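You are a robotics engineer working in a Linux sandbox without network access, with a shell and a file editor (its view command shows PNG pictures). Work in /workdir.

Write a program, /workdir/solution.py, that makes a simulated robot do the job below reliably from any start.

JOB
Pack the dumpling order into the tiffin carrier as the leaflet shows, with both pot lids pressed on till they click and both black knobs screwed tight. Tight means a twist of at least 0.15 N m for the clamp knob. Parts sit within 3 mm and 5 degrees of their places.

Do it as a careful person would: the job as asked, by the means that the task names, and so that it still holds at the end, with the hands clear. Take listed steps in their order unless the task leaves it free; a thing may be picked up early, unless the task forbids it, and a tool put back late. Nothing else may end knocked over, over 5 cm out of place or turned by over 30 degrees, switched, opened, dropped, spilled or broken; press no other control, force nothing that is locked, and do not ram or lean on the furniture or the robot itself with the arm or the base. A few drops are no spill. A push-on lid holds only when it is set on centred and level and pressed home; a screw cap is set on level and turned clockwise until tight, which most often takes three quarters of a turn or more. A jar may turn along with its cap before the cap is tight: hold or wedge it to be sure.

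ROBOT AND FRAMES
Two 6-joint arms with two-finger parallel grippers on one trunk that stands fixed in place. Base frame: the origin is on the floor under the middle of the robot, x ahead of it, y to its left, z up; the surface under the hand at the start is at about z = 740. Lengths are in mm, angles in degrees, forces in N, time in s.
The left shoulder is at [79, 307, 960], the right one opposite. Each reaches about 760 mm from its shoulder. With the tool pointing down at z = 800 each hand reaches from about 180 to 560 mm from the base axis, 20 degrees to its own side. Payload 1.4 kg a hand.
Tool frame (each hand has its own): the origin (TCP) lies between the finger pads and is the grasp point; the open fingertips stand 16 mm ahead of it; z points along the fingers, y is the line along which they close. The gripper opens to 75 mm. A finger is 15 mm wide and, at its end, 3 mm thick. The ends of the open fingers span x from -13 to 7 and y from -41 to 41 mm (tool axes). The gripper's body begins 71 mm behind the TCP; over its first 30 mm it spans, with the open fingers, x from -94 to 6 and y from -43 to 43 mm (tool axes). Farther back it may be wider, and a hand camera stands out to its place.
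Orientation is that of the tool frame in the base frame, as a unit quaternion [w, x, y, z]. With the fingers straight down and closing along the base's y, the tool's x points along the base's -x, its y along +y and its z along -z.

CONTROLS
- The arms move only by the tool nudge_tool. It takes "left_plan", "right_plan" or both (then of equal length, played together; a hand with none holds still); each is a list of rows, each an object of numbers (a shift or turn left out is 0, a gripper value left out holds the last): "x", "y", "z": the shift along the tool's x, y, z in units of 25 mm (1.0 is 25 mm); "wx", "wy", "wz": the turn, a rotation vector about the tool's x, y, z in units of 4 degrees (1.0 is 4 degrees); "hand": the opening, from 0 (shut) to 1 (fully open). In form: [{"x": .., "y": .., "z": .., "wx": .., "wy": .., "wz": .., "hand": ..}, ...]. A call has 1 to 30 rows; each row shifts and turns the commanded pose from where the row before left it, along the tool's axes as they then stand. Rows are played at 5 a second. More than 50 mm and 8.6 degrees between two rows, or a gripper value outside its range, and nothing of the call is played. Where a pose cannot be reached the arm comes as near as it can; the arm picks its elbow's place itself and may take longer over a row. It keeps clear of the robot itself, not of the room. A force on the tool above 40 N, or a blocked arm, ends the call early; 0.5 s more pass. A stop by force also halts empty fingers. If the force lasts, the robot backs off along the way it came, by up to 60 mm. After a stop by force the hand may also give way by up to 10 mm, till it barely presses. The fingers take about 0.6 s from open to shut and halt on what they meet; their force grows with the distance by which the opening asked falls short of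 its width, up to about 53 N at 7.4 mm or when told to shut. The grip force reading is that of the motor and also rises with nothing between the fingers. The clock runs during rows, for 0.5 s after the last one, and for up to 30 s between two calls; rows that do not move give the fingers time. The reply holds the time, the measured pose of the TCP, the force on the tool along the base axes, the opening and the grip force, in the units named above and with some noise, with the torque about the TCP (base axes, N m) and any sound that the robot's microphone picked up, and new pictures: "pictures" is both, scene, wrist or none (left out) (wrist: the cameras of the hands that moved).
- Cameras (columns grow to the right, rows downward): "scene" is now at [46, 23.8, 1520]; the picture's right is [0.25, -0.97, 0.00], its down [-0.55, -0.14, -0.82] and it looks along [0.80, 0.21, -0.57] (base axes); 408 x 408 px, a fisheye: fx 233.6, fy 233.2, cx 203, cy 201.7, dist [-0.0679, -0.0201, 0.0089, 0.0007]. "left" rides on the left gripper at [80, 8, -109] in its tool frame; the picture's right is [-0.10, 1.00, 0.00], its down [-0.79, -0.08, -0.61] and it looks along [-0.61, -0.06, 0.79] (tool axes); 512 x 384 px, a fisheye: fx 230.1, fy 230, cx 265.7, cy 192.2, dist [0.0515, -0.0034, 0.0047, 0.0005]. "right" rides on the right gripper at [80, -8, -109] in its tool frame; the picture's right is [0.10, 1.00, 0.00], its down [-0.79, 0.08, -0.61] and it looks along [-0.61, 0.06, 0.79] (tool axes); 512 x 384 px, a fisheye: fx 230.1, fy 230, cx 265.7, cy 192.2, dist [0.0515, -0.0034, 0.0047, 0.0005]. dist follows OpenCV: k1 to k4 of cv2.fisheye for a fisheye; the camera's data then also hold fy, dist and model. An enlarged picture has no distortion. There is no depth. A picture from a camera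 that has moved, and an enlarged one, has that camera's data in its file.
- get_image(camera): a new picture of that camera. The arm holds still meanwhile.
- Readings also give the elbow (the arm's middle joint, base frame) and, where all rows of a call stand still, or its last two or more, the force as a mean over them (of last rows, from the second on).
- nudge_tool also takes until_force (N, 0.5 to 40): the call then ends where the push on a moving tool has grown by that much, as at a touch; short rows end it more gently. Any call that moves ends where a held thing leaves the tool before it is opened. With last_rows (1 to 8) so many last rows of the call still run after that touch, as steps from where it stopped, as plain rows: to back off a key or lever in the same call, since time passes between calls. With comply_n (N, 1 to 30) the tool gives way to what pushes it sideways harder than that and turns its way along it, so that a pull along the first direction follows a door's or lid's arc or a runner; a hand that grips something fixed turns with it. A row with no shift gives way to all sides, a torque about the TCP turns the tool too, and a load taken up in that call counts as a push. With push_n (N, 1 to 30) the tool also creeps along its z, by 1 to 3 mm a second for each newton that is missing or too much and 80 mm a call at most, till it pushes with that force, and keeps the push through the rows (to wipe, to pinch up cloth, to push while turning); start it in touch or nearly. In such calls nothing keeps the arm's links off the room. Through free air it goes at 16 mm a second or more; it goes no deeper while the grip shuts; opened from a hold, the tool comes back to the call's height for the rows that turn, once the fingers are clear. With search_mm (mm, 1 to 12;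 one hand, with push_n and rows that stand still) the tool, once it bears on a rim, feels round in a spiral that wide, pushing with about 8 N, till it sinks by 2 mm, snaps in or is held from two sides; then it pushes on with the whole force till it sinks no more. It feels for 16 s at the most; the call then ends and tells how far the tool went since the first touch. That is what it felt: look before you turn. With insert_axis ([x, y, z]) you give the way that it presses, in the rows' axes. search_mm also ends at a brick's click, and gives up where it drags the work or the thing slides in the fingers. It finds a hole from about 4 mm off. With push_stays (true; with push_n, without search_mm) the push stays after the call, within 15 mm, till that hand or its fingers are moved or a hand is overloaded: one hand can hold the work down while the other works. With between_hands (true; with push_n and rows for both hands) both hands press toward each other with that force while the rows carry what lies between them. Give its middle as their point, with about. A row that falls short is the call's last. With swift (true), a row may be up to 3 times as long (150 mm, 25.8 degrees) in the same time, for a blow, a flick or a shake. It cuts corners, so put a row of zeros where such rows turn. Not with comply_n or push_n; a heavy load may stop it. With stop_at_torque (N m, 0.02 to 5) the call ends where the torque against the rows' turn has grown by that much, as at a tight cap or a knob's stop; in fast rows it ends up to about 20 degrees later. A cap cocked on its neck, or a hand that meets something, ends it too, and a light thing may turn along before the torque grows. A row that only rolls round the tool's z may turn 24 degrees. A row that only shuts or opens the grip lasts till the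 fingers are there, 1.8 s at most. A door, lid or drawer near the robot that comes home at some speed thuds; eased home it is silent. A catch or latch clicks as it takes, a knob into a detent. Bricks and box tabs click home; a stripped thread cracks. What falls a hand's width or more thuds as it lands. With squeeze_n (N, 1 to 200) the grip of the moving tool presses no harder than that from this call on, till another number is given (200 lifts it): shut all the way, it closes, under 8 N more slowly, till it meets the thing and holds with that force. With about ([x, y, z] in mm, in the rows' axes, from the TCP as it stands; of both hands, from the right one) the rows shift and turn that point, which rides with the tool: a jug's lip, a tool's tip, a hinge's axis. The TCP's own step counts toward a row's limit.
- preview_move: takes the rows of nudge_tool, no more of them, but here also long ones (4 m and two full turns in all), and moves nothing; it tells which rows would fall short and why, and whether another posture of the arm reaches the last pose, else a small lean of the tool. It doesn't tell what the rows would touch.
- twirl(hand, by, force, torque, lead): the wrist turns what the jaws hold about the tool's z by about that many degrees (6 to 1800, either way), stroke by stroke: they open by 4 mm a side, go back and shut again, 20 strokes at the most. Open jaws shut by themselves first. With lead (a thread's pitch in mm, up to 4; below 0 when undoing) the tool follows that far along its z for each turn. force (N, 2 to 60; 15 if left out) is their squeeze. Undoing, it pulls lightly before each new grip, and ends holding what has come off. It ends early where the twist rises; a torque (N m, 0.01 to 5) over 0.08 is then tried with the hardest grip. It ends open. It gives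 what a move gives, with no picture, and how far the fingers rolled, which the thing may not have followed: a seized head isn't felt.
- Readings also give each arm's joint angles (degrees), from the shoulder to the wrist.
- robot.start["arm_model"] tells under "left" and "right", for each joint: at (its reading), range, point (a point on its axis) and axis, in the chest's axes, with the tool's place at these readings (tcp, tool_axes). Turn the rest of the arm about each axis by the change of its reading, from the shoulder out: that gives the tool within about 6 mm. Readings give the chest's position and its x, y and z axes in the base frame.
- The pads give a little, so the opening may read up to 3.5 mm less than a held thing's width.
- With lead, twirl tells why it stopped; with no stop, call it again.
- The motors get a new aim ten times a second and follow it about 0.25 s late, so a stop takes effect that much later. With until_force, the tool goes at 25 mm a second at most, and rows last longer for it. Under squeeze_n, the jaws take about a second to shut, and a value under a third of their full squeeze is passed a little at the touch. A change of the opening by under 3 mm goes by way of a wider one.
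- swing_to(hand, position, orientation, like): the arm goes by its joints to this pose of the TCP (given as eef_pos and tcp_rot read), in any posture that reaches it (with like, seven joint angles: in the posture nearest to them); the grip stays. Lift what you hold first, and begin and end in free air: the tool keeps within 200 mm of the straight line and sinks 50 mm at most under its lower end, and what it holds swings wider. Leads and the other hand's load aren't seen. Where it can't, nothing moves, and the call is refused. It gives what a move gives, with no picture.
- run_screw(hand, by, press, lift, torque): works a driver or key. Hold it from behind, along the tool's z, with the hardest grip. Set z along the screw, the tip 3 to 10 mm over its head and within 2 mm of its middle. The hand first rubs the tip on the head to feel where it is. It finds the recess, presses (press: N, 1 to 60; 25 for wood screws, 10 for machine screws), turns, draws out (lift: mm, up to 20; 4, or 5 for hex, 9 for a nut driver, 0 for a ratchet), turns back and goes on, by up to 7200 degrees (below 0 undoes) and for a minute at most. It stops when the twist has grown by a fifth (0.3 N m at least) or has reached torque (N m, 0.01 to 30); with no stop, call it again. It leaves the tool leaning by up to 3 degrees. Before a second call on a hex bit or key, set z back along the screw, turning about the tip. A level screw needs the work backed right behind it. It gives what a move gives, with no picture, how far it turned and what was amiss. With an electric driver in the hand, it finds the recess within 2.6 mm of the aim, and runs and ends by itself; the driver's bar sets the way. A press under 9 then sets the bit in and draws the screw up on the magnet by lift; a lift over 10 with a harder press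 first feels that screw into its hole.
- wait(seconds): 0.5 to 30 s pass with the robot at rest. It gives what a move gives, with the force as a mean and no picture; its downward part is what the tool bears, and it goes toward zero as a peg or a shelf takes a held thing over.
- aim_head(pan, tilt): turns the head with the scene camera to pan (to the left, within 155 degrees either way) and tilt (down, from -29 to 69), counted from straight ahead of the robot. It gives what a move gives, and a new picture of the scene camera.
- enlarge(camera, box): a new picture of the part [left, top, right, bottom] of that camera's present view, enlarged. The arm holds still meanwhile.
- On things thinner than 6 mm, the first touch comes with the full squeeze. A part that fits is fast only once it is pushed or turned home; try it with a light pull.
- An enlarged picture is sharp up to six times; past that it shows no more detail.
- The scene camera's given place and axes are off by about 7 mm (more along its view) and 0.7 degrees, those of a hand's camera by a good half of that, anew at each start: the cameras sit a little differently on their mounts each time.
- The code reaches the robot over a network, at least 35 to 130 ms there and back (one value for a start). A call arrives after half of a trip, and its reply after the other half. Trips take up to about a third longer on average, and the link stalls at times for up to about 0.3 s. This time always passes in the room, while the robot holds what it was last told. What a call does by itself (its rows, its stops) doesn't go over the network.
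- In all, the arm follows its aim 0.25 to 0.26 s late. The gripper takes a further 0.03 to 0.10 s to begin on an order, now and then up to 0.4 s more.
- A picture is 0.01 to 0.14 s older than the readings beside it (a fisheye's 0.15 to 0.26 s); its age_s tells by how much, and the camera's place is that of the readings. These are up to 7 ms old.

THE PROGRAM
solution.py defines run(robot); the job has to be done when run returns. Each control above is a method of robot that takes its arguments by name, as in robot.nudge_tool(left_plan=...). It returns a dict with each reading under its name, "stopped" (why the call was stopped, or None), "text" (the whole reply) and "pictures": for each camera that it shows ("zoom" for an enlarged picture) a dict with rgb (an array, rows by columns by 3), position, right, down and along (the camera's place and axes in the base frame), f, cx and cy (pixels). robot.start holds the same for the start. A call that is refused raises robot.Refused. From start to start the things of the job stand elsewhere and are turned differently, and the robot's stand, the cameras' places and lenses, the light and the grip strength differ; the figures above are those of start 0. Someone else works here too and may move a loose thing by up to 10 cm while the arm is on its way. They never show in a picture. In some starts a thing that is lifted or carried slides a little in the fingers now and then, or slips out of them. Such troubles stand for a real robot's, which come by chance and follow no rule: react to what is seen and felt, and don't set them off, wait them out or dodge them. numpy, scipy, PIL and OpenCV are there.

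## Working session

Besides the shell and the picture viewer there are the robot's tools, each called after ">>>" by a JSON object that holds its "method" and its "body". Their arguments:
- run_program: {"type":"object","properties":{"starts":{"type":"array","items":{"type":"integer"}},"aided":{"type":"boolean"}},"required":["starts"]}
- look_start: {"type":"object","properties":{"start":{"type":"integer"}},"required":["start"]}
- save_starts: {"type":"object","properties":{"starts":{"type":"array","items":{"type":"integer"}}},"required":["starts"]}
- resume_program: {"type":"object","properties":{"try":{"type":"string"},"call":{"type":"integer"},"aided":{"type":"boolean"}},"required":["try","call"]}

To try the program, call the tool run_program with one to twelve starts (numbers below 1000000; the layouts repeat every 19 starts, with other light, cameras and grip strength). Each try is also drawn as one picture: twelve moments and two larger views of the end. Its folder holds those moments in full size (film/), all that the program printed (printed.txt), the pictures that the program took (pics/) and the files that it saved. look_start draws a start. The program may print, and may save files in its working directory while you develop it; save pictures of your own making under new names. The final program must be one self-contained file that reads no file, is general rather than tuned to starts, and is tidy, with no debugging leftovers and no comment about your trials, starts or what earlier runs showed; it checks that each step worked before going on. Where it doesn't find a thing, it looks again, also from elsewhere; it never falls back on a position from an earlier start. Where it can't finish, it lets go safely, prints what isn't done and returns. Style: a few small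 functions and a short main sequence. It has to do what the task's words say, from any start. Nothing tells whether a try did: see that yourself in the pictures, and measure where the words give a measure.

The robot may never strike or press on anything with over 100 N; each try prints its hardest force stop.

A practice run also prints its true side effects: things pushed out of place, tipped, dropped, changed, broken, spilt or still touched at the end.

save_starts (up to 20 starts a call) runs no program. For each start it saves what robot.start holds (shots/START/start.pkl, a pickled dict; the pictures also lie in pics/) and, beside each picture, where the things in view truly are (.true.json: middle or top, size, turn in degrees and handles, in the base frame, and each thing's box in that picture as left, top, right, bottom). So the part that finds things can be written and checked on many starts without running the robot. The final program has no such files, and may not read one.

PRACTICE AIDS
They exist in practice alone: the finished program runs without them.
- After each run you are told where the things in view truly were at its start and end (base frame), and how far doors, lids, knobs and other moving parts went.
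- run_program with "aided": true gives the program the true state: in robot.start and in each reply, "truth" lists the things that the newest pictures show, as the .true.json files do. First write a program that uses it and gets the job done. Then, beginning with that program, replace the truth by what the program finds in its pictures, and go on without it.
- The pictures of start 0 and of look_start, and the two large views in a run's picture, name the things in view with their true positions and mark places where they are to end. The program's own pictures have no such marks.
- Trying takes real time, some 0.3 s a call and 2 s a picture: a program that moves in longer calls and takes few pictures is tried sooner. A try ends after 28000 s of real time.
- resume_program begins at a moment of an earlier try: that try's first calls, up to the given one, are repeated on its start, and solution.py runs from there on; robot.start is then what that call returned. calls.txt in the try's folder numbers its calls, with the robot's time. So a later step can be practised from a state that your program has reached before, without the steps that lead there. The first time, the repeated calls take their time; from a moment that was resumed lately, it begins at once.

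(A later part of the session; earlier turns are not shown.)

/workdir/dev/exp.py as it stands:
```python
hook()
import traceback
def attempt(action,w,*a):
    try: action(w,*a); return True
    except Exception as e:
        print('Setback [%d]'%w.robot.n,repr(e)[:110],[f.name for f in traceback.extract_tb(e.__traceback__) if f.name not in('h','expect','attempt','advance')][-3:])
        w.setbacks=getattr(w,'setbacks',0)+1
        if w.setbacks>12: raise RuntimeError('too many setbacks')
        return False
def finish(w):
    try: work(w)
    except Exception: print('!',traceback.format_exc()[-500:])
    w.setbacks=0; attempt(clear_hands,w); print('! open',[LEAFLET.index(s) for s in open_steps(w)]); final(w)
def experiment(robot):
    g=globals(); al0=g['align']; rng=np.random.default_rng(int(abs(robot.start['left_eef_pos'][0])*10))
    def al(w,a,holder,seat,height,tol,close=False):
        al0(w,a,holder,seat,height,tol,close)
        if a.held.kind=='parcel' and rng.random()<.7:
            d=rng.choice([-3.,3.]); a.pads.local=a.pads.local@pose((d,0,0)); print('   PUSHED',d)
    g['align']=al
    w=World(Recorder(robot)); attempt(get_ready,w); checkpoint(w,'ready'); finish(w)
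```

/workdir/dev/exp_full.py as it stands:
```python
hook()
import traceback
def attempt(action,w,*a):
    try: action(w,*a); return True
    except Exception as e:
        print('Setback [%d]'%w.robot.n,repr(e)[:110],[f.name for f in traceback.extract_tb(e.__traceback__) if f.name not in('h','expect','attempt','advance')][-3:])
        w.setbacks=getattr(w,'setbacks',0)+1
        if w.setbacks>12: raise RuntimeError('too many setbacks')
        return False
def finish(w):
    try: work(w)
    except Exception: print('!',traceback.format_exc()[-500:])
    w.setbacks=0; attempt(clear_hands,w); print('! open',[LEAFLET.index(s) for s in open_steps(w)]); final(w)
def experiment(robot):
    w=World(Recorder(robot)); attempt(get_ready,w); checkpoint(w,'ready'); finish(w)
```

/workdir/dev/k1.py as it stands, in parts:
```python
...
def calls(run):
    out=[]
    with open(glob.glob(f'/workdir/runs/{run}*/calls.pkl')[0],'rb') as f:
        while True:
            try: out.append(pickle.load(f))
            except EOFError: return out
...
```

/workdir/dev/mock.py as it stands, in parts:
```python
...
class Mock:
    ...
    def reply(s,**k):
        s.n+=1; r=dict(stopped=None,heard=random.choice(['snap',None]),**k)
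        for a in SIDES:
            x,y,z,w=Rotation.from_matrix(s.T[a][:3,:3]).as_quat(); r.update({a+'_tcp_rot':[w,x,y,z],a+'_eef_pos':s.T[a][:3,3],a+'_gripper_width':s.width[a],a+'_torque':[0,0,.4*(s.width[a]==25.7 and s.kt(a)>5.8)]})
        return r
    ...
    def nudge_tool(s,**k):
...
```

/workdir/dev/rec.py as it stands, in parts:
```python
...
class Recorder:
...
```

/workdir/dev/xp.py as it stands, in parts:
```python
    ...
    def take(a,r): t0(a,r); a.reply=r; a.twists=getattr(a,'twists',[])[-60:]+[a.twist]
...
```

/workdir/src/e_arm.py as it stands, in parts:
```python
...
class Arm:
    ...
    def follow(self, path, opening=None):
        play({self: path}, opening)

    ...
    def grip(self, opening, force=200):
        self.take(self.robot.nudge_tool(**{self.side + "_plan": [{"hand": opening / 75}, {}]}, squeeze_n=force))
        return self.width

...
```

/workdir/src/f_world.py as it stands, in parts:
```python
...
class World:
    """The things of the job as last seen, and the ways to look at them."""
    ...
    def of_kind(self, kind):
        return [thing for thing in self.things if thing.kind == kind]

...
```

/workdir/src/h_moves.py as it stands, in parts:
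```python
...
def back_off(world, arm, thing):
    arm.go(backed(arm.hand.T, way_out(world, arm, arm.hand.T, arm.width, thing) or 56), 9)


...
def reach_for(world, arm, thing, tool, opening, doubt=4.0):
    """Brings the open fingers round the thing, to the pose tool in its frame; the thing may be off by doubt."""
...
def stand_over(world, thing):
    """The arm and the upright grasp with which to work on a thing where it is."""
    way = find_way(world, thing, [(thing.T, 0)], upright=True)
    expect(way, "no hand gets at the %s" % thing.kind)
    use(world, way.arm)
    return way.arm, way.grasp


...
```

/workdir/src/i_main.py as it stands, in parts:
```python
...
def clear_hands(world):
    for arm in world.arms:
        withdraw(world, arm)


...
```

```bash
cd /workdir/dev; export OMP_NUM_THREADS=1 OPENBLAS_NUM_THREADS=1; cat > j3.py <<'E'
from load import *
for run in sorted(glob.glob('/workdir/runs/0[23]*')):
    name=run.split('/')[-1]
    try: C=calls(name)
    except Exception: continue
    out=[]; cur={}; tp=0
    for n,nm,kw,r,_ in C:
        if nm=='nudge_tool':
            for s in SIDES:
                if s+'_plan' not in kw: continue
                if kw.get('squeeze_n') and kw['squeeze_n']<8 and kw[s+'_plan'][0].get('hand')==0: cur[s]=[n,r['time']-tp]
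                elif any(x.get('hand') for x in kw[s+'_plan']) and s in cur:
                    c=cur.pop(s); out.append('%d(%.1fs) %.1f/%.1f>%.1f/%.1f'%(c[0],c[1],*c[2],min(x[0] for x in c[2:]),max(x[1] for x in c[2:])))
                if s in cur: cur[s].append((r[s+'_gripper_width'],r[s+'_gripper_force']))
        tp=r.get('time',tp)
    if out: print(name,' | '.join(out))
C=calls('033_start126')
for n,nm,kw,r,_ in C:
    if n in(266,267,268,380,381,382): print(n,kw if n in (267,381) else '',r['time'],r['left_eef_pos'],r['left_gripper_width'],r['left_gripper_force'],r['left_wrist_force'])
print([r['text'] for n,nm,kw,r,_ in C if n==381][0][:900])
E
python3 j3.py
```

```text
021_start10 37(1.9s) 23.8/2.8>23.8/2.8 | 57(2.1s) 24.8/1.8>24.8/2.2 | 218(2.0s) 22.1/5.5>22.1/6.1 | 254(1.9s) 22.1/6.4>22.1/6.6 | 289(1.3s) 22.4/5.9>22.4/5.9 | 323(1.3s) 21.8/6.6>21.8/6.6 | 356(1.9s) 23.8/2.8>23.8/3.2 | 377(1.9s) 23.8/2.5>23.8/3.2 | 414(2.4s) 23.8/2.8>23.8/3.6 | 552(2.1s) 22.8/4.0>22.8/4.5 | 585(2.1s) 22.8/4.8>22.8/5.8 | 622(1.8s) 22.8/4.2>22.8/4.9 | 663(1.5s) 0.0/17.7>0.0/17.7
021_start13 38(1.8s) 22.2/4.8>22.2/5.4 | 208(1.7s) 24.2/2.4>24.2/2.6 | 232(1.2s) 22.6/5.5>22.6/5.5 | 264(1.2s) 21.6/6.6>21.6/6.8 | 298(1.1s) 21.8/6.1>21.8/6.4 | 329(1.9s) 21.2/6.0>21.2/6.8
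021_start2 38(1.6s) 24.7/1.6>24.7/2.5 | 56(1.8s) 23.8/3.4>23.8/3.4 | 199(2.0s) 22.1/6.0>22.1/7.0 | 233(1.6s) 21.1/8.2>21.1/8.2 | 236(1.2s) 21.6/6.3>21.6/6.3 | 281(1.8s) 27.5/1.9>27.5/1.9
021_start7 39(2.6s) 21.4/6.2>20.2/6.5 | 57(1.9s) 23.0/4.3>23.0/4.8 | 235(1.9s) 22.7/4.2>22.7/5.0 | 257(2.4s) 22.4/5.5>22.4/6.7 | 284(1.0s) 24.3/3.1>24.3/3.1 | 287(1.3s) 24.6/3.2>24.6/3.2 | 314(1.9s) 29.4/1.7>29.4/1.7 | 334(2.6s) 19.8/7.2>19.8/7.2 | 350(1.4s) 21.8/1.9>21.8/2.3 | 353(1.5s) 21.8/2.2>21.8/2.2 | 441(1.7s) 22.4/8.9>21.8/8.9 | 480(2.1s) 24.6/2.4>24.6/2.9 | 516(2.1s) 24.6/2.3>24.6/2.6 | 538(1.9s) 22.7/4.0>22.7/5.3
024_start16 99(1.8s) 22.7/4.5>22.7/5.1
025_start0 42(1.9s) 23.8/15.4>21.8/15.4 | 60(1.8s) 22.8/4.3>22.8/4.8
025_start13 38(1.8s) 23.8/2.4>23.8/3.2
025_start16 38(1.8s) 23.0/3.9>23.0/4.7 | 55(2.0s) 22.7/5.4>22.7/5.7 | 73(1.9s) 24.3/2.4>24.3/2.7
025_start6 40(2.0s) 23.0/3.6>23.0/5.2
026_start0 41(1.9s) 21.8/6.5>21.8/6.7 | 57(2.1s) 22.4/5.5>22.4/5.6 | 255(1.9s) 23.4/2.8>23.4/4.5 | 280(2.0s) 24.1/2.9>24.1/3.2 | 303(1.6s) 24.8/2.2>23.8/3.5 | 380(1.8s) 22.8/4.7>22.8/4.9 | 406(1.8s) 22.8/4.0>22.8/4.8 | 433(1.8s) 22.4/4.2>22.4/4.8 | 452(1.8s) 22.4/4.1>22.4/4.9
026_start13 129(1.8s) 24.8/2.2>24.8/2.9 | 218(1.8s) 22.4/4.3>22.4/5.1 | 239(1.8s) 22.6/4.9>22.6/5.9 | 263(1.5s) 24.4/2.3>24.4/3.2 | 277(1.1s) 24.4/2.8>24.4/2.8 | 329(2.2s) 24.0/2.2>24.0/2.7 | 350(1.8s) 23.8/2.9>23.8/3.2
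026_start16 38(2.0s) 25.0/2.0>25.0/2.7 | 54(1.8s) 22.7/3.7>22.7/4.6 | 76(2.0s) 24.6/2.6>24.6/2.8 | 241(1.9s) 22.4/5.7>22.4/5.9 | 259(2.0s) 25.0/1.6>25.0/2.6 | 295(2.2s) 22.1/5.7>22.1/6.1 | 388(2.0s) 24.0/2.8>24.0/3.2 | 413(2.2s) 24.6/1.6>24.6/2.8 | 461(1.9s) 24.3/2.3>24.3/2.4 | 518(1.4s) 21.8/6.3>21.4/6.3
026_start6 37(2.0s) 23.0/4.1>23.0/4.6 | 240(1.8s) 23.2/3.0>23.2/4.2 | 268(1.8s) 22.6/5.2>22.6/5.4
027_start20 38(2.4s) 21.4/6.9>21.4/7.8 | 214(1.8s) 22.6/5.2>22.6/5.6 | 241(1.8s) 22.6/5.1>22.6/5.5 | 260(1.9s) 22.6/5.0>22.6/5.0 | 282(1.7s) 24.2/1.6>24.2/2.2 | 395(2.2s) 22.2/5.9>22.2/6.2 | 421(5.7s) 28.1/2.5>28.1/2.5 | 485(1.7s) 22.6/4.6>22.6/5.2 | 505(1.6s) 22.2/4.5>22.2/5.0 | 525(1.9s) 22.2/5.3>22.2/5.6 | 550(5.8s) 26.9/2.8>21.8/4.2 | 568(5.8s) 26.1/4.2>0.0/5.8 | 603(2.8s) 0.0/20.0>0.0/20.0
027_start21 37(1.9s) 22.8/4.2>22.8/4.8 | 56(2.1s) 22.5/4.7>22.5/5.4 | 195(2.5s) 22.4/5.3>22.4/6.1 | 226(1.9s) 21.4/5.1>21.4/5.8 | 242(1.7s) 21.4/3.9>21.4/5.6 | 259(1.9s) 22.1/5.7>22.1/6.6 | 287(1.6s) 24.1/2.4>24.1/3.1 | 305(1.7s) 23.9/2.5>23.9/2.7 | 321(2.2s) 23.7/3.7>23.7/3.8 | 365(1.1s) 21.4/5.0>21.4/5.1 | 396(1.9s) 24.1/2.7>24.1/2.9 | 430(2.1s) 22.5/5.1>22.5/5.8 | 446(1.1s) 24.1/3.1>24.1/3.1 | 449(1.0s) 24.6/2.2>24.6/2.6 | 464(1.9s) 24.4/2.2>24.4/2.5 | 480(1.9s) 24.3/2.7>24.3/2.9 | 551(1.9s) 22.6/4.5>22.6/5.5 | 579(1.9s) 22.6/5.0>22.6/5.5 | 591(1.2s) 24.1/2.7>24.1/2.7 | 605(2.6s) 21.4/6.4>21.4/6.9
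027_start24 51(1.9s) 22.6/4.8>22.6/5.4 | 69(1.8s) 24.7/2.5>21.6/6.3
027_start30 39(1.6s) 24.8/2.0>24.8/2.5 | 55(1.8s) 22.4/3.9>22.4/4.9
029_start22 37(1.8s) 22.9/3.9>22.9/4.9 | 54(2.0s) 24.6/2.8>24.6/2.8 | 249(1.8s) 22.8/5.0>22.8/5.4 | 273(1.6s) 24.4/2.1>24.4/3.3 | 300(2.0s) 22.2/6.3>22.2/6.7 | 324(1.8s) 25.0/1.4>25.0/1.4 | 386(1.0s) 0.0/19.6>0.0/19.6 | 406(1.8s) 23.1/4.7>23.1/5.2 | 427(1.7s) 25.0/2.0>25.0/2.4 | 441(1.8s) 24.1/3.6>24.1/3.6 | 455(1.8s) 23.0/3.9>23.0/4.4 | 480(2.4s) 22.8/5.2>22.8/5.9 | 493(1.0s) 23.7/3.8>23.7/3.8 | 507(1.6s) 24.4/2.1>24.4/2.1
029_start24 54(2.0s) 23.8/3.3>23.8/3.3 | 138(0.9s) 0.0/32.1>0.0/32.1 | 223(2.0s) 22.6/4.5>22.6/5.5 | 254(1.8s) 22.8/5.1>22.8/5.1 | 268(1.8s) 22.8/4.6>22.6/5.1 | 291(1.8s) 22.8/4.8>22.8/5.6 | 321(1.1s) 24.2/2.4>24.2/2.6 | 377(1.7s) 23.0/3.9>20.9/6.0 | 401(1.8s) 22.6/4.5>22.6/5.5 | 441(1.8s) 21.6/6.3>21.6/7.3 | 459(1.8s) 22.1/6.1>22.1/6.3 | 483(1.4s) 24.5/1.9>24.5/2.5
029_start25 40(1.9s) 24.9/2.1>24.9/2.5 | 202(2.0s) 24.3/2.4>24.3/2.7 | 225(1.7s) 24.0/2.9>24.0/2.9 | 254(1.8s) 24.3/2.3>24.3/2.7 | 323(1.8s) 21.9/5.7>21.9/6.7 | 349(1.7s) 22.8/3.7>22.8/4.3 | 373(2.0s) 24.6/2.0>24.6/2.7 | 387(1.0s) 24.6/2.2>24.6/2.3
029_start30 39(2.1s) 24.8/2.2>24.8/2.8 | 57(1.8s) 22.4/4.4>22.4/5.3 | 236(2.0s) 24.0/2.6>24.0/2.8 | 263(2.0s) 22.4/4.9>22.4/5.5 | 286(2.1s) 21.6/6.6>21.6/6.7 | 300(2.4s) 21.6/5.7>21.6/6.9 | 385(2.4s) 22.8/4.3>22.8/5.1 | 414(1.6s) 22.8/4.6>22.8/5.0 | 431(1.9s) 22.8/4.0>22.8/5.7 | 485(2.4s) 22.8/4.8>22.8/5.6
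032_start118 38(1.8s) 23.0/3.9>23.0/4.2 | 65(0.9s) 20.8/4.9>20.8/5.5 | 97(2.0s) 22.0/5.9>22.0/6.1 | 231(2.0s) 22.5/4.6>22.5/5.0 | 262(1.8s) 23.0/4.3>23.0/4.6 | 285(1.8s) 23.0/3.7>23.0/4.4 | 350(2.0s) 23.5/2.2>23.5/2.8 | 381(1.9s) 20.8/5.3>20.8/5.5 | 397(1.8s) 21.5/5.8>21.5/6.3 | 432(2.0s) 22.0/5.4>22.0/6.5 | 456(2.0s) 22.5/4.4>22.5/4.8
032_start121 38(1.8s) 22.9/3.7>22.9/4.7 | 57(2.0s) 22.9/3.7>22.9/3.9 | 216(1.7s) 22.6/4.7>22.6/4.9 | 244(2.0s) 24.2/3.0>24.2/3.0 | 267(1.8s) 24.2/2.4>24.2/2.7 | 278(1.1s) 24.5/2.2>24.5/2.6 | 340(1.7s) 24.5/2.0>24.5/2.4 | 368(2.4s) 22.9/4.5>22.9/5.1 | 392(1.8s) 22.9/3.5>22.9/4.7 | 413(1.5s) 22.9/4.2>22.9/4.7 | 426(5.8s) 27.6/2.6>23.9/2.7 | 445(5.8s) 26.7/3.4>20.5/8.6
032_start122 40(2.1s) 23.4/4.0>23.4/4.4 | 198(1.8s) 22.7/4.9>22.7/5.2 | 220(2.5s) 21.4/6.9>21.4/7.3 | 245(1.8s) 22.6/4.3>22.6/5.0 | 317(1.8s) 22.7/3.9>22.7/4.5 | 343(1.6s) 25.0/1.8>25.0/2.6 | 359(1.2s) 24.2/3.2>24.2/3.2 | 376(1.8s) 22.2/6.1>22.2/6.5 | 387(0.9s) 24.6/1.8>24.6/1.8
032_start123 37(1.8s) 23.8/2.8>23.8/3.3 | 214(2.0s) 24.2/2.4>24.2/3.3 | 242(1.9s) 22.7/5.2>22.7/5.4 | 265(2.0s) 24.2/2.7>24.2/3.1 | 351(2.0s) 24.2/1.8>24.2/3.1 | 378(1.9s) 24.2/2.7>24.2/3.2 | 403(1.8s) 24.6/1.4>24.6/2.4 | 417(5.8s) 28.2/2.0>23.1/3.9 | 431(1.6s) 23.8/2.4>23.8/3.0 | 449(1.8s) 21.3/5.2>21.3/6.8 | 473(1.7s) 21.6/5.7>21.6/6.1 | 493(1.7s) 22.0/4.7>22.0/5.4
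033_start124 39(1.8s) 23.0/4.0>23.0/5.2 | 56(1.8s) 22.8/3.9>22.8/4.6 | 223(2.2s) 22.3/6.3>22.3/6.7 | 252(1.4s) 24.7/2.1>24.7/2.2 | 269(2.4s) 22.8/4.8>22.8/5.1 | 298(1.6s) 22.8/4.4>22.8/5.0 | 313(1.8s) 24.7/2.1>24.7/2.5 | 328(2.0s) 24.7/2.3>24.7/2.8 | 342(1.1s) 24.2/2.7>24.2/2.7 | 358(5.8s) 28.1/2.0>24.0/3.0 | 375(1.8s) 24.7/2.2>24.7/2.2 | 440(1.9s) 23.5/4.4>23.3/4.4 | 467(1.8s) 23.3/3.6>23.3/4.4 | 495(2.3s) 21.8/7.3>19.2/7.3 | 514(2.4s) 20.9/3.1>20.9/4.8 | 531(2.7s) 22.6/5.5>22.6/6.3 | 550(1.7s) 22.6/4.5>22.6/4.7
033_start126 37(1.7s) 23.7/2.9>23.7/3.4 | 205(2.1s) 24.1/2.4>24.1/3.1 | 241(1.8s) 24.1/3.0>24.1/3.2 | 267(2.1s) 20.9/0.9>18.9/7.3 | 286(1.9s) 24.5/2.3>24.5/2.5 | 316(1.5s) 22.5/4.6>22.5/5.4 | 381(2.6s) 21.6/7.1>21.6/7.5 | 407(1.7s) 22.5/4.7>22.5/5.5 | 429(1.8s) 23.4/2.5>23.4/3.0 | 447(1.7s) 24.1/3.0>24.1/3.5 | 463(1.7s) 21.8/5.8>21.8/6.4 | 478(5.7s) 27.4/2.4>23.7/2.7
033_start128 38(1.8s) 22.8/4.6>22.8/4.7 | 207(2.0s) 21.8/5.6>21.8/6.9 | 245(1.6s) 21.6/6.2>21.6/6.7 | 263(1.8s) 22.5/4.7>22.5/5.5 | 292(1.9s) 22.5/5.0>22.5/5.4 | 326(1.8s) 22.0/6.2>22.0/6.6 | 392(2.4s) 21.6/6.7>21.6/7.4 | 415(1.6s) 22.5/4.3>22.5/4.3 | 431(1.8s) 23.1/3.1>23.1/3.1 | 447(1.8s) 23.9/2.4>23.9/3.0 | 470(1.7s) 21.6/6.6>21.6/6.6 | 484(1.8s) 22.6/3.9>22.6/5.5
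033_start129 40(1.8s) 22.9/3.1>22.9/4.7 | 59(2.0s) 22.7/4.6>22.7/5.4 | 223(1.8s) 24.4/2.1>24.4/3.3 | 256(1.8s) 22.1/5.7>22.1/6.5 | 285(1.8s) 23.1/4.5>23.1/4.9 | 308(1.2s) 24.4/3.0>24.4/3.0 | 367(1.8s) 24.1/2.4>24.1/2.7 | 406(2.8s) 22.7/5.8>22.7/6.1 | 444(4.2s) 22.7/4.0>22.7/4.6 | 461(1.7s) 24.6/1.9>24.6/2.7
266  457.3 [380.9, 50.3, 780.4] 36.3 0.1 [-0.2, 0.8, -0.1]
267 {'left_plan': [{'hand': 0.0}, {}], 'squeeze_n': 3} 459.4 [379.8, 51.0, 778.9] 20.9 0.9 [1.2, -0.1, 0.0]
268  461.1 [378.8, 50.4, 780.3] 18.9 7.3 [-0.3, 0.0, 0.5]
380  636.2 [422.3, 187.9, 764.1] 38.6 0.0 [0.2, -0.4, 0.2]
381 {'left_plan': [{'hand': 0.0}, {}], 'squeeze_n': 3} 638.8 [420.4, 188.1, 761.3] 21.6 7.1 [0.4, 0.3, 1.3]
382  640.5 [423.2, 187.5, 795.4] 21.6 7.5 [-0.1, -0.8, -0.4]
time: 638.8
left_eef_pos: [420.4, 188.1, 761.3]
left_tcp_rot: [-0.035, 0.088, 0.996, 0.004]
left_wrist_force: [0.4, 0.3, 1.3]
left_mean force: [-0.23, 0.04, 0.58]
left_torque: [0.0, -0.01, -0.01]
left_gripper_width: 21.6
left_gripper_force: 7.1
left_joint angles: [16.4, 50.1, 0.0, 85.1, 48.9, 89.7, 6.3]
left_elbow: [272.9, 236.9, 1129.1]
right_eef_pos: [368.7, -302.9, 1272.7]
right_tcp_rot: [0.614, 0.001, 0.79, 0.0]
right_wrist_force: [-0.1, -0.2, 0.6]
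right_mean force: [-0.12, 0.23, 0.27]
right_torque: [-0.01, 0.0, 0.0]
right_gripper_width: 11.6
right_gripper_force: 0.0
right_joint angles: [-1.0, -25.5, 0.0, 84.9, 44.9, 89.1, -0.2]
right_elbow: [-33.9, -298.0, 1197.9]
left joints allow a turn about the tool's z of: [130.0, -110.0]
chest position: [-0.2, -0.2, 960.1]
chest axes: [[1.0, 0.0, 0.0], [0.0, 1.0, 0.0], [0.0, 0.0, 1.0]]
head pan, tilt: [0.1, 55.0]
```

```bash
cd /workdir/dev; cp exp.py exp_push.py; (head -n -2 exp_full.py; cat <<'E'
def experiment(robot):
    w=World(Recorder(robot)); attempt(get_ready,w)
    t=min(w.of_kind('parcel'),key=lambda t:np.hypot(t.at[0]-420,abs(t.at[1])-250))
    arm,grasp=stand_over(w,t)
    def g(o,f):
        t0=w.robot.t; arm.grip(o,f); return '%.1f/%.1f'%(arm.width,arm.reply[arm.side+'_gripper_force'])
    reach_for(w,arm,t,grasp.pick,39)
    for o,f in ((24,200),(23.3,200),(23.3,4),(23.3,3),(22.5,3),(22.5,2),(0,1),(0,2)):
        out=[]
        for k in range(7):
            a=g(o,f); arm.follow([arm.target]); out.append(a+'>%.1f'%arm.reply[arm.side+'_gripper_force']); g(33+k*.9,200)
        print('!',o,f,*out)
    print('! steps',g(25,4),g(24,4),g(23,4),g(23,4),g(36,200))
    back_off(w,arm,t)
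    print('! air',*[g(23.3,f)+' '+g(36,200) for f in (3,3,4,4,200,200)])
    clear_hands(w)
E
) > exp.py
```

```text
(no output)
```

>>> {"method": "run_program", "body": {"starts": [126,124,118,121], "aided": true}}

```text
start 126: the program ran to its end; ended at 73 s after 44 calls; force stops 0; side effects: tiffin parcel2 is still touched; picture: runs/034_start126/film.png
truly, at the start (base frame, mm): carrier frame middle [578.0, 19.0, 815.0], turned -83.0 degrees; parcel tin middle [691.0, 314.0, 758.0], turned 141.0 degrees; steamed leaf parcel middle [508.0, 487.0, 748.0], turned -123.0 degrees; steamed leaf parcel middle [395.0, 336.0, 748.0], turned -18.0 degrees; steamed leaf parcel middle [399.0, 265.0, 748.0], turned 161.0 degrees; parcel tin middle [528.0, -245.0, 758.0], turned -87.0 degrees; steamed leaf parcel middle [410.0, 191.0, 748.0], turned -15.0 degrees; steamed leaf parcel middle [369.0, 92.0, 748.0], turned -88.0 degrees; steamed leaf parcel middle [355.0, -217.0, 748.0], turned 78.0 degrees; sauce tin middle [518.0, 280.0, 758.0], turned -92.0 degrees; sauce pot middle [376.0, -7.0, 751.0], turned -130.0 degrees; sauce pot middle [477.0, 77.0, 751.0], turned -24.0 degrees; chilli dish middle [403.0, -319.0, 750.0], turned 174.0 degrees; tin cover middle [638.0, -220.0, 747.0], turned -88.0 degrees; carrying handle middle [669.0, 60.0, 762.0], turned -84.0 degrees; sauce pot lid middle [464.0, -439.0, 745.0], turned 80.0 degrees
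truly, at the end (base frame, mm): carrier frame middle [578.0, 19.0, 815.0], turned -83.0 degrees; parcel tin middle [691.0, 314.0, 758.0], turned 141.0 degrees; steamed leaf parcel middle [508.0, 487.0, 748.0], turned -123.0 degrees; steamed leaf parcel middle [395.0, 336.0, 748.0], turned -18.0 degrees; steamed leaf parcel middle [399.0, 265.0, 749.0], turned 161.0 degrees; parcel tin middle [528.0, -245.0, 758.0], turned -87.0 degrees; steamed leaf parcel middle [410.0, 191.0, 748.0], turned -15.0 degrees; steamed leaf parcel middle [369.0, 92.0, 748.0], turned -88.0 degrees; steamed leaf parcel middle [355.0, -217.0, 748.0], turned 78.0 degrees; sauce tin middle [518.0, 280.0, 758.0], turned -92.0 degrees; sauce pot middle [376.0, -7.0, 751.0], turned -130.0 degrees; sauce pot middle [477.0, 77.0, 751.0], turned -24.0 degrees; chilli dish middle [403.0, -319.0, 750.0], turned 174.0 degrees; tin cover middle [638.0, -220.0, 747.0], turned -88.0 degrees; carrying handle middle [669.0, 60.0, 762.0], turned -84.0 degrees; sauce pot lid middle [464.0, -439.0, 745.0], turned 80.0 degrees
CRASH  reply["stopped"], reply["stopped"])
    ~~~~~~^^^^^^^^^^^^^^^^^^^^^^^^^^^^^^^^^^^^^^^^^^^^^^^^^^^^^^^^^
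  File "/workdir/src/e_arm.py", line 20, in expect
    raise Setback(trouble)
load.Setback: stopped in row 1 (left hand): the held thing left the tool; the commanded pose is now the measured one

start 124: the program ran to its end; ended at 127 s after 86 calls; force stops 0; side effects: tiffin parcel5 is still touched; picture: runs/034_start124/film.png
truly, at the start (base frame, mm): carrier frame middle [624.0, 63.0, 815.0], turned -101.0 degrees; parcel tin middle [731.0, 417.0, 758.0], turned -91.0 degrees; steamed leaf parcel middle [460.0, 433.0, 748.0], turned -114.0 degrees; steamed leaf parcel middle [568.0, 528.0, 748.0], turned -86.0 degrees; steamed leaf parcel middle [480.0, 334.0, 748.0], turned 0.0 degrees; parcel tin middle [568.0, -170.0, 758.0], turned -91.0 degrees; steamed leaf parcel middle [454.0, 127.0, 748.0], turned 5.0 degrees; steamed leaf parcel middle [471.0, 55.0, 748.0], turned 85.0 degrees; steamed leaf parcel middle [435.0, -181.0, 748.0], turned -147.0 degrees; sauce tin middle [579.0, 320.0, 758.0], turned -86.0 degrees; sauce pot middle [482.0, 185.0, 751.0], turned -107.0 degrees; sauce pot middle [421.0, -371.0, 751.0], turned -178.0 degrees; chilli dish middle [413.0, -265.0, 750.0], turned 89.0 degrees; tin cover middle [683.0, -214.0, 747.0], turned -88.0 degrees; carrying handle middle [722.0, 137.0, 762.0], turned -95.0 degrees; sauce pot lid middle [437.0, -55.0, 745.0], turned 96.0 degrees
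truly, at the end (base frame, mm): carrier frame middle [624.0, 63.0, 815.0], turned -101.0 degrees; parcel tin middle [731.0, 417.0, 758.0], turned -91.0 degrees; steamed leaf parcel middle [460.0, 433.0, 748.0], turned -114.0 degrees; steamed leaf parcel middle [568.0, 528.0, 748.0], turned -86.0 degrees; steamed leaf parcel middle [480.0, 334.0, 748.0], turned 0.0 degrees; parcel tin middle [568.0, -170.0, 758.0], turned -91.0 degrees; steamed leaf parcel middle [454.0, 127.0, 748.0], turned 5.0 degrees; steamed leaf parcel middle [471.0, 55.0, 748.0], turned 85.0 degrees; steamed leaf parcel middle [436.0, -181.0, 748.0], turned -147.0 degrees; sauce tin middle [579.0, 320.0, 758.0], turned -86.0 degrees; sauce pot middle [482.0, 185.0, 751.0], turned -107.0 degrees; sauce pot middle [421.0, -371.0, 751.0], turned -178.0 degrees; chilli dish middle [413.0, -265.0, 750.0], turned 89.0 degrees; tin cover middle [683.0, -214.0, 747.0], turned -88.0 degrees; carrying handle middle [722.0, 137.0, 762.0], turned -95.0 degrees; sauce pot lid middle [437.0, -55.0, 745.0], turned 96.0 degrees
! 24 200 24.5/1.9>2.2 26.4/0.1>2.6 24.5/2.4>2.5 24.0/2.7>3.1 24.5/2.1>2.6 23.8/3.3>3.4 24.2/2.8>3.1
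! 23.3 200 23.8/3.2>3.0 25.9/0.0>3.1 26.4/0.0>3.0 23.5/3.2>3.2 26.4/0.1>3.0 23.5/3.2>3.3 26.2/0.1>2.7
CRASH reply["stopped"], reply["stopped"])
    ~~~~~~^^^^^^^^^^^^^^^^^^^^^^^^^^^^^^^^^^^^^^^^^^^^^^^^^^^^^^^^^
  File "/workdir/src/e_arm.py", line 20, in expect
    raise Setback(trouble)
load.Setback: stopped in row 1 (right hand): the held thing left the tool; the commanded pose is now the measured one

start 118: the program ran to its end; ended at 73 s after 44 calls; force stops 0; side effects: tiffin parcel2 is still touched; picture: runs/034_start118/film.png
truly, at the start (base frame, mm): carrier frame middle [618.0, -18.0, 815.0], turned -86.0 degrees; parcel tin middle [695.0, 242.0, 758.0], turned -90.0 degrees; steamed leaf parcel middle [465.0, 292.0, 748.0], turned 120.0 degrees; steamed leaf parcel middle [549.0, 412.0, 748.0], turned -161.0 degrees; steamed leaf parcel middle [442.0, 207.0, 748.0], turned -21.0 degrees; parcel tin middle [547.0, -256.0, 758.0], turned -90.0 degrees; steamed leaf parcel middle [446.0, -85.0, 748.0], turned -88.0 degrees; steamed leaf parcel middle [469.0, 131.0, 748.0], turned 18.0 degrees; steamed leaf parcel middle [514.0, 71.0, 748.0], turned 11.0 degrees; sauce tin middle [576.0, 215.0, 758.0], turned -94.0 degrees; sauce pot middle [436.0, -192.0, 751.0], turned 11.0 degrees; sauce pot middle [520.0, -84.0, 751.0], turned -173.0 degrees; chilli dish middle [469.0, -508.0, 750.0], turned 60.0 degrees; tin cover middle [728.0, -301.0, 747.0], turned -75.0 degrees; carrying handle middle [709.0, 11.0, 762.0], turned -95.0 degrees; sauce pot lid middle [546.0, -469.0, 745.0], turned 148.0 degrees
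truly, at the end (base frame, mm): carrier frame middle [618.0, -18.0, 815.0], turned -86.0 degrees; parcel tin middle [695.0, 242.0, 758.0], turned -90.0 degrees; steamed leaf parcel middle [465.0, 292.0, 748.0], turned 120.0 degrees; steamed leaf parcel middle [549.0, 412.0, 748.0], turned -161.0 degrees; steamed leaf parcel middle [441.0, 206.0, 748.0], turned -21.0 degrees; parcel tin middle [547.0, -256.0, 758.0], turned -90.0 degrees; steamed leaf parcel middle [446.0, -85.0, 748.0], turned -88.0 degrees; steamed leaf parcel middle [469.0, 131.0, 748.0], turned 18.0 degrees; steamed leaf parcel middle [514.0, 71.0, 748.0], turned 11.0 degrees; sauce tin middle [576.0, 215.0, 758.0], turned -94.0 degrees; sauce pot middle [436.0, -192.0, 751.0], turned 11.0 degrees; sauce pot middle [520.0, -84.0, 751.0], turned -173.0 degrees; chilli dish middle [469.0, -508.0, 750.0], turned 60.0 degrees; tin cover middle [728.0, -301.0, 747.0], turned -75.0 degrees; carrying handle middle [709.0, 11.0, 762.0], turned -95.0 degrees; sauce pot lid middle [546.0, -469.0, 745.0], turned 148.0 degrees
CRASH  reply["stopped"], reply["stopped"])
    ~~~~~~^^^^^^^^^^^^^^^^^^^^^^^^^^^^^^^^^^^^^^^^^^^^^^^^^^^^^^^^^
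  File "/workdir/src/e_arm.py", line 20, in expect
    raise Setback(trouble)
load.Setback: stopped in row 1 (left hand): the held thing left the tool; the commanded pose is now the measured one

start 121: the program ran to its end; ended at 108 s after 73 calls; force stops 0; side effects: tiffin parcel3 is still touched; picture: runs/034_start121/film.png
truly, at the start (base frame, mm): carrier frame middle [574.0, 64.0, 815.0], turned -92.0 degrees; parcel tin middle [636.0, 317.0, 758.0], turned -91.0 degrees; steamed leaf parcel middle [439.0, 509.0, 748.0], turned 24.0 degrees; steamed leaf parcel middle [369.0, 487.0, 748.0], turned 84.0 degrees; steamed leaf parcel middle [405.0, 384.0, 748.0], turned 10.0 degrees; parcel tin middle [526.0, -165.0, 758.0], turned -89.0 degrees; steamed leaf parcel middle [411.0, 302.0, 748.0], turned 5.0 degrees; steamed leaf parcel middle [369.0, 50.0, 748.0], turned 98.0 degrees; steamed leaf parcel middle [455.0, 125.0, 748.0], turned 151.0 degrees; sauce tin middle [515.0, 325.0, 758.0], turned -90.0 degrees; sauce pot middle [379.0, -176.0, 751.0], turned -47.0 degrees; sauce pot middle [399.0, -32.0, 751.0], turned 27.0 degrees; chilli dish middle [485.0, -15.0, 750.0], turned -149.0 degrees; tin cover middle [638.0, -170.0, 747.0], turned -88.0 degrees; carrying handle middle [667.0, 79.0, 762.0], turned -90.0 degrees; sauce pot lid middle [387.0, -106.0, 745.0], turned 91.0 degrees
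truly, at the end (base frame, mm): carrier frame middle [574.0, 64.0, 815.0], turned -92.0 degrees; parcel tin middle [636.0, 317.0, 758.0], turned -91.0 degrees; steamed leaf parcel middle [439.0, 509.0, 748.0], turned 24.0 degrees; steamed leaf parcel middle [369.0, 487.0, 748.0], turned 84.0 degrees; steamed leaf parcel middle [405.0, 384.0, 748.0], turned 10.0 degrees; parcel tin middle [526.0, -165.0, 758.0], turned -89.0 degrees; steamed leaf parcel middle [411.0, 302.0, 748.0], turned 5.0 degrees; steamed leaf parcel middle [369.0, 50.0, 748.0], turned 98.0 degrees; steamed leaf parcel middle [455.0, 125.0, 748.0], turned 151.0 degrees; sauce tin middle [515.0, 325.0, 758.0], turned -90.0 degrees; sauce pot middle [379.0, -176.0, 751.0], turned -47.0 degrees; sauce pot middle [399.0, -32.0, 751.0], turned 27.0 degrees; chilli dish middle [485.0, -15.0, 750.0], turned -149.0 degrees; tin cover middle [638.0, -170.0, 747.0], turned -88.0 degrees; carrying handle middle [667.0, 79.0, 762.0], turned -90.0 degrees; sauce pot lid middle [387.0, -106.0, 745.0], turned 91.0 degrees
! 24 200 24.5/2.7>2.2 27.0/0.0>2.4 27.3/0.0>2.6 26.7/0.0>3.0 24.5/1.7>2.5 26.7/3.9>1.6 24.2/2.1>2.4
CRASH  reply["stopped"], reply["stopped"])
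    ~~~~~~^^^^^^^^^^^^^^^^^^^^^^^^^^^^^^^^^^^^^^^^^^^^^^^^^^^^^^^^^
  File "/workdir/src/e_arm.py", line 20, in expect
    raise Setback(trouble)
load.Setback: stopped in row 2 (left hand): the held thing left the tool; the commanded pose is now the measured one
```

```bash
cd /workdir/dev; export OMP_NUM_THREADS=1 OPENBLAS_NUM_THREADS=1; cat > j4.py <<'E'
from load import *
for run in sys.argv[2:]:
    C=calls(run); print(run); tp=0
    for n,nm,kw,r,_ in C[-int(sys.argv[1]):]:
        if nm=='nudge_tool':
            s='left' if 'left_plan' in kw else 'right'; h=kw[s+'_plan'][0].get('hand')
            print(' ',n,'rows',len(kw[s+'_plan']),'hand',h and round(h*75,1),kw.get('squeeze_n'),'dt %.1f'%(r['time']-tp),r[s+'_eef_pos'],r[s+'_gripper_width'],r[s+'_gripper_force'],(r['stopped'] or '')[:30])
        tp=r['time']
E
python3 j4.py 12 034_start126 034_start118 034_start124 034_start121
```

```text
034_start126
Traceback (most recent call last):
  File "/workdir/dev/j4.py", line 8, in <module>
    tp=r['time']
       ~^^^^^^^^
KeyError: 'time'
```

```bash
cd /workdir/dev; export OMP_NUM_THREADS=1 OPENBLAS_NUM_THREADS=1; sed -i "s/tp=r\['time'\]$/tp=r.get('time',tp)/" j4.py; python3 j4.py 12 034_start126 034_start118 034_start124 034_start121
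```

```text
034_start126
  34 rows 6 hand None None dt 61.3 [397.2, 263.8, 789.6] 39.1 0.0 
  36 rows 6 hand None None dt 2.1 [396.7, 266.4, 763.8] 39.1 0.0 
  37 rows 2 hand 24.0 200 dt 1.1 [396.6, 266.4, 763.8] 24.4 1.9 
  38 rows 3 hand None None dt 1.2 [396.6, 266.4, 763.8] 24.4 2.2 
  39 rows 2 hand 33.0 200 dt 1.1 [396.4, 266.7, 763.8] 33.5 0.0 
  40 rows 2 hand 24.0 200 dt 1.2 [396.7, 265.7, 763.9] 26.9 1.7 stopped in row 2 (left hand): 
  41 rows 3 hand None None dt 1.2 [396.9, 266.6, 763.4] 24.4 2.2 
  42 rows 2 hand 33.9 200 dt 0.9 [396.9, 266.7, 763.4] 34.3 0.1 
  43 rows 2 hand 24.0 200 dt 1.8 [396.9, 266.9, 763.4] 23.9 1.8 
  44 rows 3 hand None None dt 0.8 [396.8, 266.5, 763.4] 24.1 2.6 stopped in row 1 (left hand): 
034_start118
  34 rows 6 hand None None dt 61.1 [440.3, 203.9, 786.5] 39.0 0.2 
  36 rows 6 hand None None dt 2.0 [440.3, 203.8, 760.4] 39.0 0.1 
  37 rows 2 hand 24.0 200 dt 1.2 [439.8, 204.9, 760.0] 26.8 0.4 stopped in row 2 (left hand): 
  38 rows 3 hand None None dt 1.2 [439.9, 204.1, 760.0] 24.2 2.6 
  39 rows 2 hand 33.0 200 dt 1.2 [440.3, 204.4, 760.2] 33.2 0.0 
  40 rows 2 hand 24.0 200 dt 1.2 [440.2, 204.4, 760.1] 26.8 0.2 stopped in row 2 (left hand): 
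  41 rows 3 hand None None dt 1.7 [440.4, 204.6, 760.2] 23.0 4.0 
  42 rows 2 hand 33.9 200 dt 1.2 [440.4, 204.5, 760.2] 34.0 0.1 
  43 rows 2 hand 24.0 200 dt 1.7 [440.6, 205.3, 760.2] 23.5 4.9 
  44 rows 3 hand None None dt 0.7 [440.5, 204.9, 760.2] 27.2 0.0 stopped in row 1 (left hand): 
034_start124
  75 rows 2 hand 36.6 200 dt 113.9 [433.1, -176.8, 762.7] 36.7 0.1 
  76 rows 2 hand 23.3 200 dt 1.4 [433.1, -176.8, 762.7] 23.5 3.2 stopped in row 2 (right hand):
  77 rows 3 hand None None dt 1.2 [433.1, -176.8, 762.7] 23.5 3.3 
  78 rows 2 hand 37.5 200 dt 1.1 [433.1, -176.8, 762.7] 37.4 0.1 
  79 rows 2 hand 23.3 200 dt 1.5 [433.1, -176.8, 762.7] 26.2 0.1 stopped in row 2 (right hand):
  80 rows 3 hand None None dt 1.1 [433.1, -176.8, 762.7] 23.8 2.7 
  81 rows 2 hand 38.4 200 dt 1.2 [433.1, -176.8, 762.7] 38.9 0.1 
  82 rows 2 hand 23.3 4 dt 1.8 [433.1, -176.8, 762.7] 23.8 3.2 
  83 rows 3 hand None None dt 1.1 [433.1, -176.8, 762.7] 23.8 2.9 
  84 rows 2 hand 33.0 200 dt 1.0 [433.2, -176.8, 762.7] 32.9 0.1 
  85 rows 2 hand 23.3 4 dt 1.4 [433.2, -176.8, 762.7] 22.1 8.2 
  86 rows 3 hand None None dt 0.7 [433.2, -176.8, 762.7] 25.9 0.1 stopped in row 1 (right hand):
034_start121
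  62 rows 2 hand 33.0 200 dt 94.7 [410.9, 302.3, 762.7] 32.9 0.0 
  63 rows 2 hand 23.3 200 dt 1.4 [411.0, 302.3, 762.7] 23.6 3.3 stopped in row 2 (left hand): 
  64 rows 3 hand None None dt 1.1 [411.0, 302.3, 762.7] 23.6 2.8 
  65 rows 2 hand 33.9 200 dt 1.2 [411.0, 302.3, 762.7] 33.5 0.0 
  66 rows 2 hand 23.3 200 dt 1.4 [411.0, 302.3, 762.7] 26.4 2.0 stopped in row 2 (left hand): 
  67 rows 3 hand None None dt 1.2 [411.0, 302.3, 762.7] 23.9 2.6 
  68 rows 2 hand 34.8 200 dt 1.2 [411.0, 302.3, 762.7] 35.0 0.1 
  69 rows 2 hand 23.3 200 dt 1.2 [411.0, 302.3, 762.7] 23.6 2.6 stopped in row 2 (left hand): 
  70 rows 3 hand None None dt 1.2 [411.0, 302.3, 762.7] 23.6 2.6 
  71 rows 2 hand 35.7 200 dt 1.2 [411.0, 302.3, 762.7] 35.6 0.0 
  72 rows 2 hand 23.3 200 dt 1.5 [411.0, 302.3, 762.7] 23.6 2.8 stopped in row 2 (left hand): 
  73 rows 3 hand None None dt 0.8 [411.0, 302.3, 762.7] 23.6 2.6 stopped in row 2 (left hand): 
```

```bash
cd /workdir/dev; (head -n -2 exp_full.py; cat <<'E'
def experiment(robot):
    w=World(Recorder(robot)); attempt(get_ready,w)
    t=min(w.of_kind('parcel'),key=lambda t:np.hypot(t.at[0]-420,abs(t.at[1])-250))
    arm,grasp=stand_over(w,t)
    def g(o,f):
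        t0=w.robot.t; arm.grip(o,f); return '%.1f/%.1f%s'%(arm.width,arm.reply[arm.side+'_gripper_force'],'S'*bool(arm.reply['stopped']))
    def still():
        r=w.robot.nudge_tool(**{arm.side+'_plan':[{}]*5}); arm.take(r); return '>%.1f/%.1f%s'%(arm.width,r[arm.side+'_gripper_force'],'S'*bool(r['stopped']))
    reach_for(w,arm,t,grasp.pick,39)
    for f,o in ((1,39),(1.5,39),(2,39),(3,39),(1,31),(2,31),(3,31)):
        out=[]
        for k in range(9):
            g(o+k*.17,200); out.append(g(0,f)+still())
        print('!',f,o,*out)
    g(39,200); back_off(w,arm,t); clear_hands(w)
E
) > exp.py
```

```text
(no output)
```

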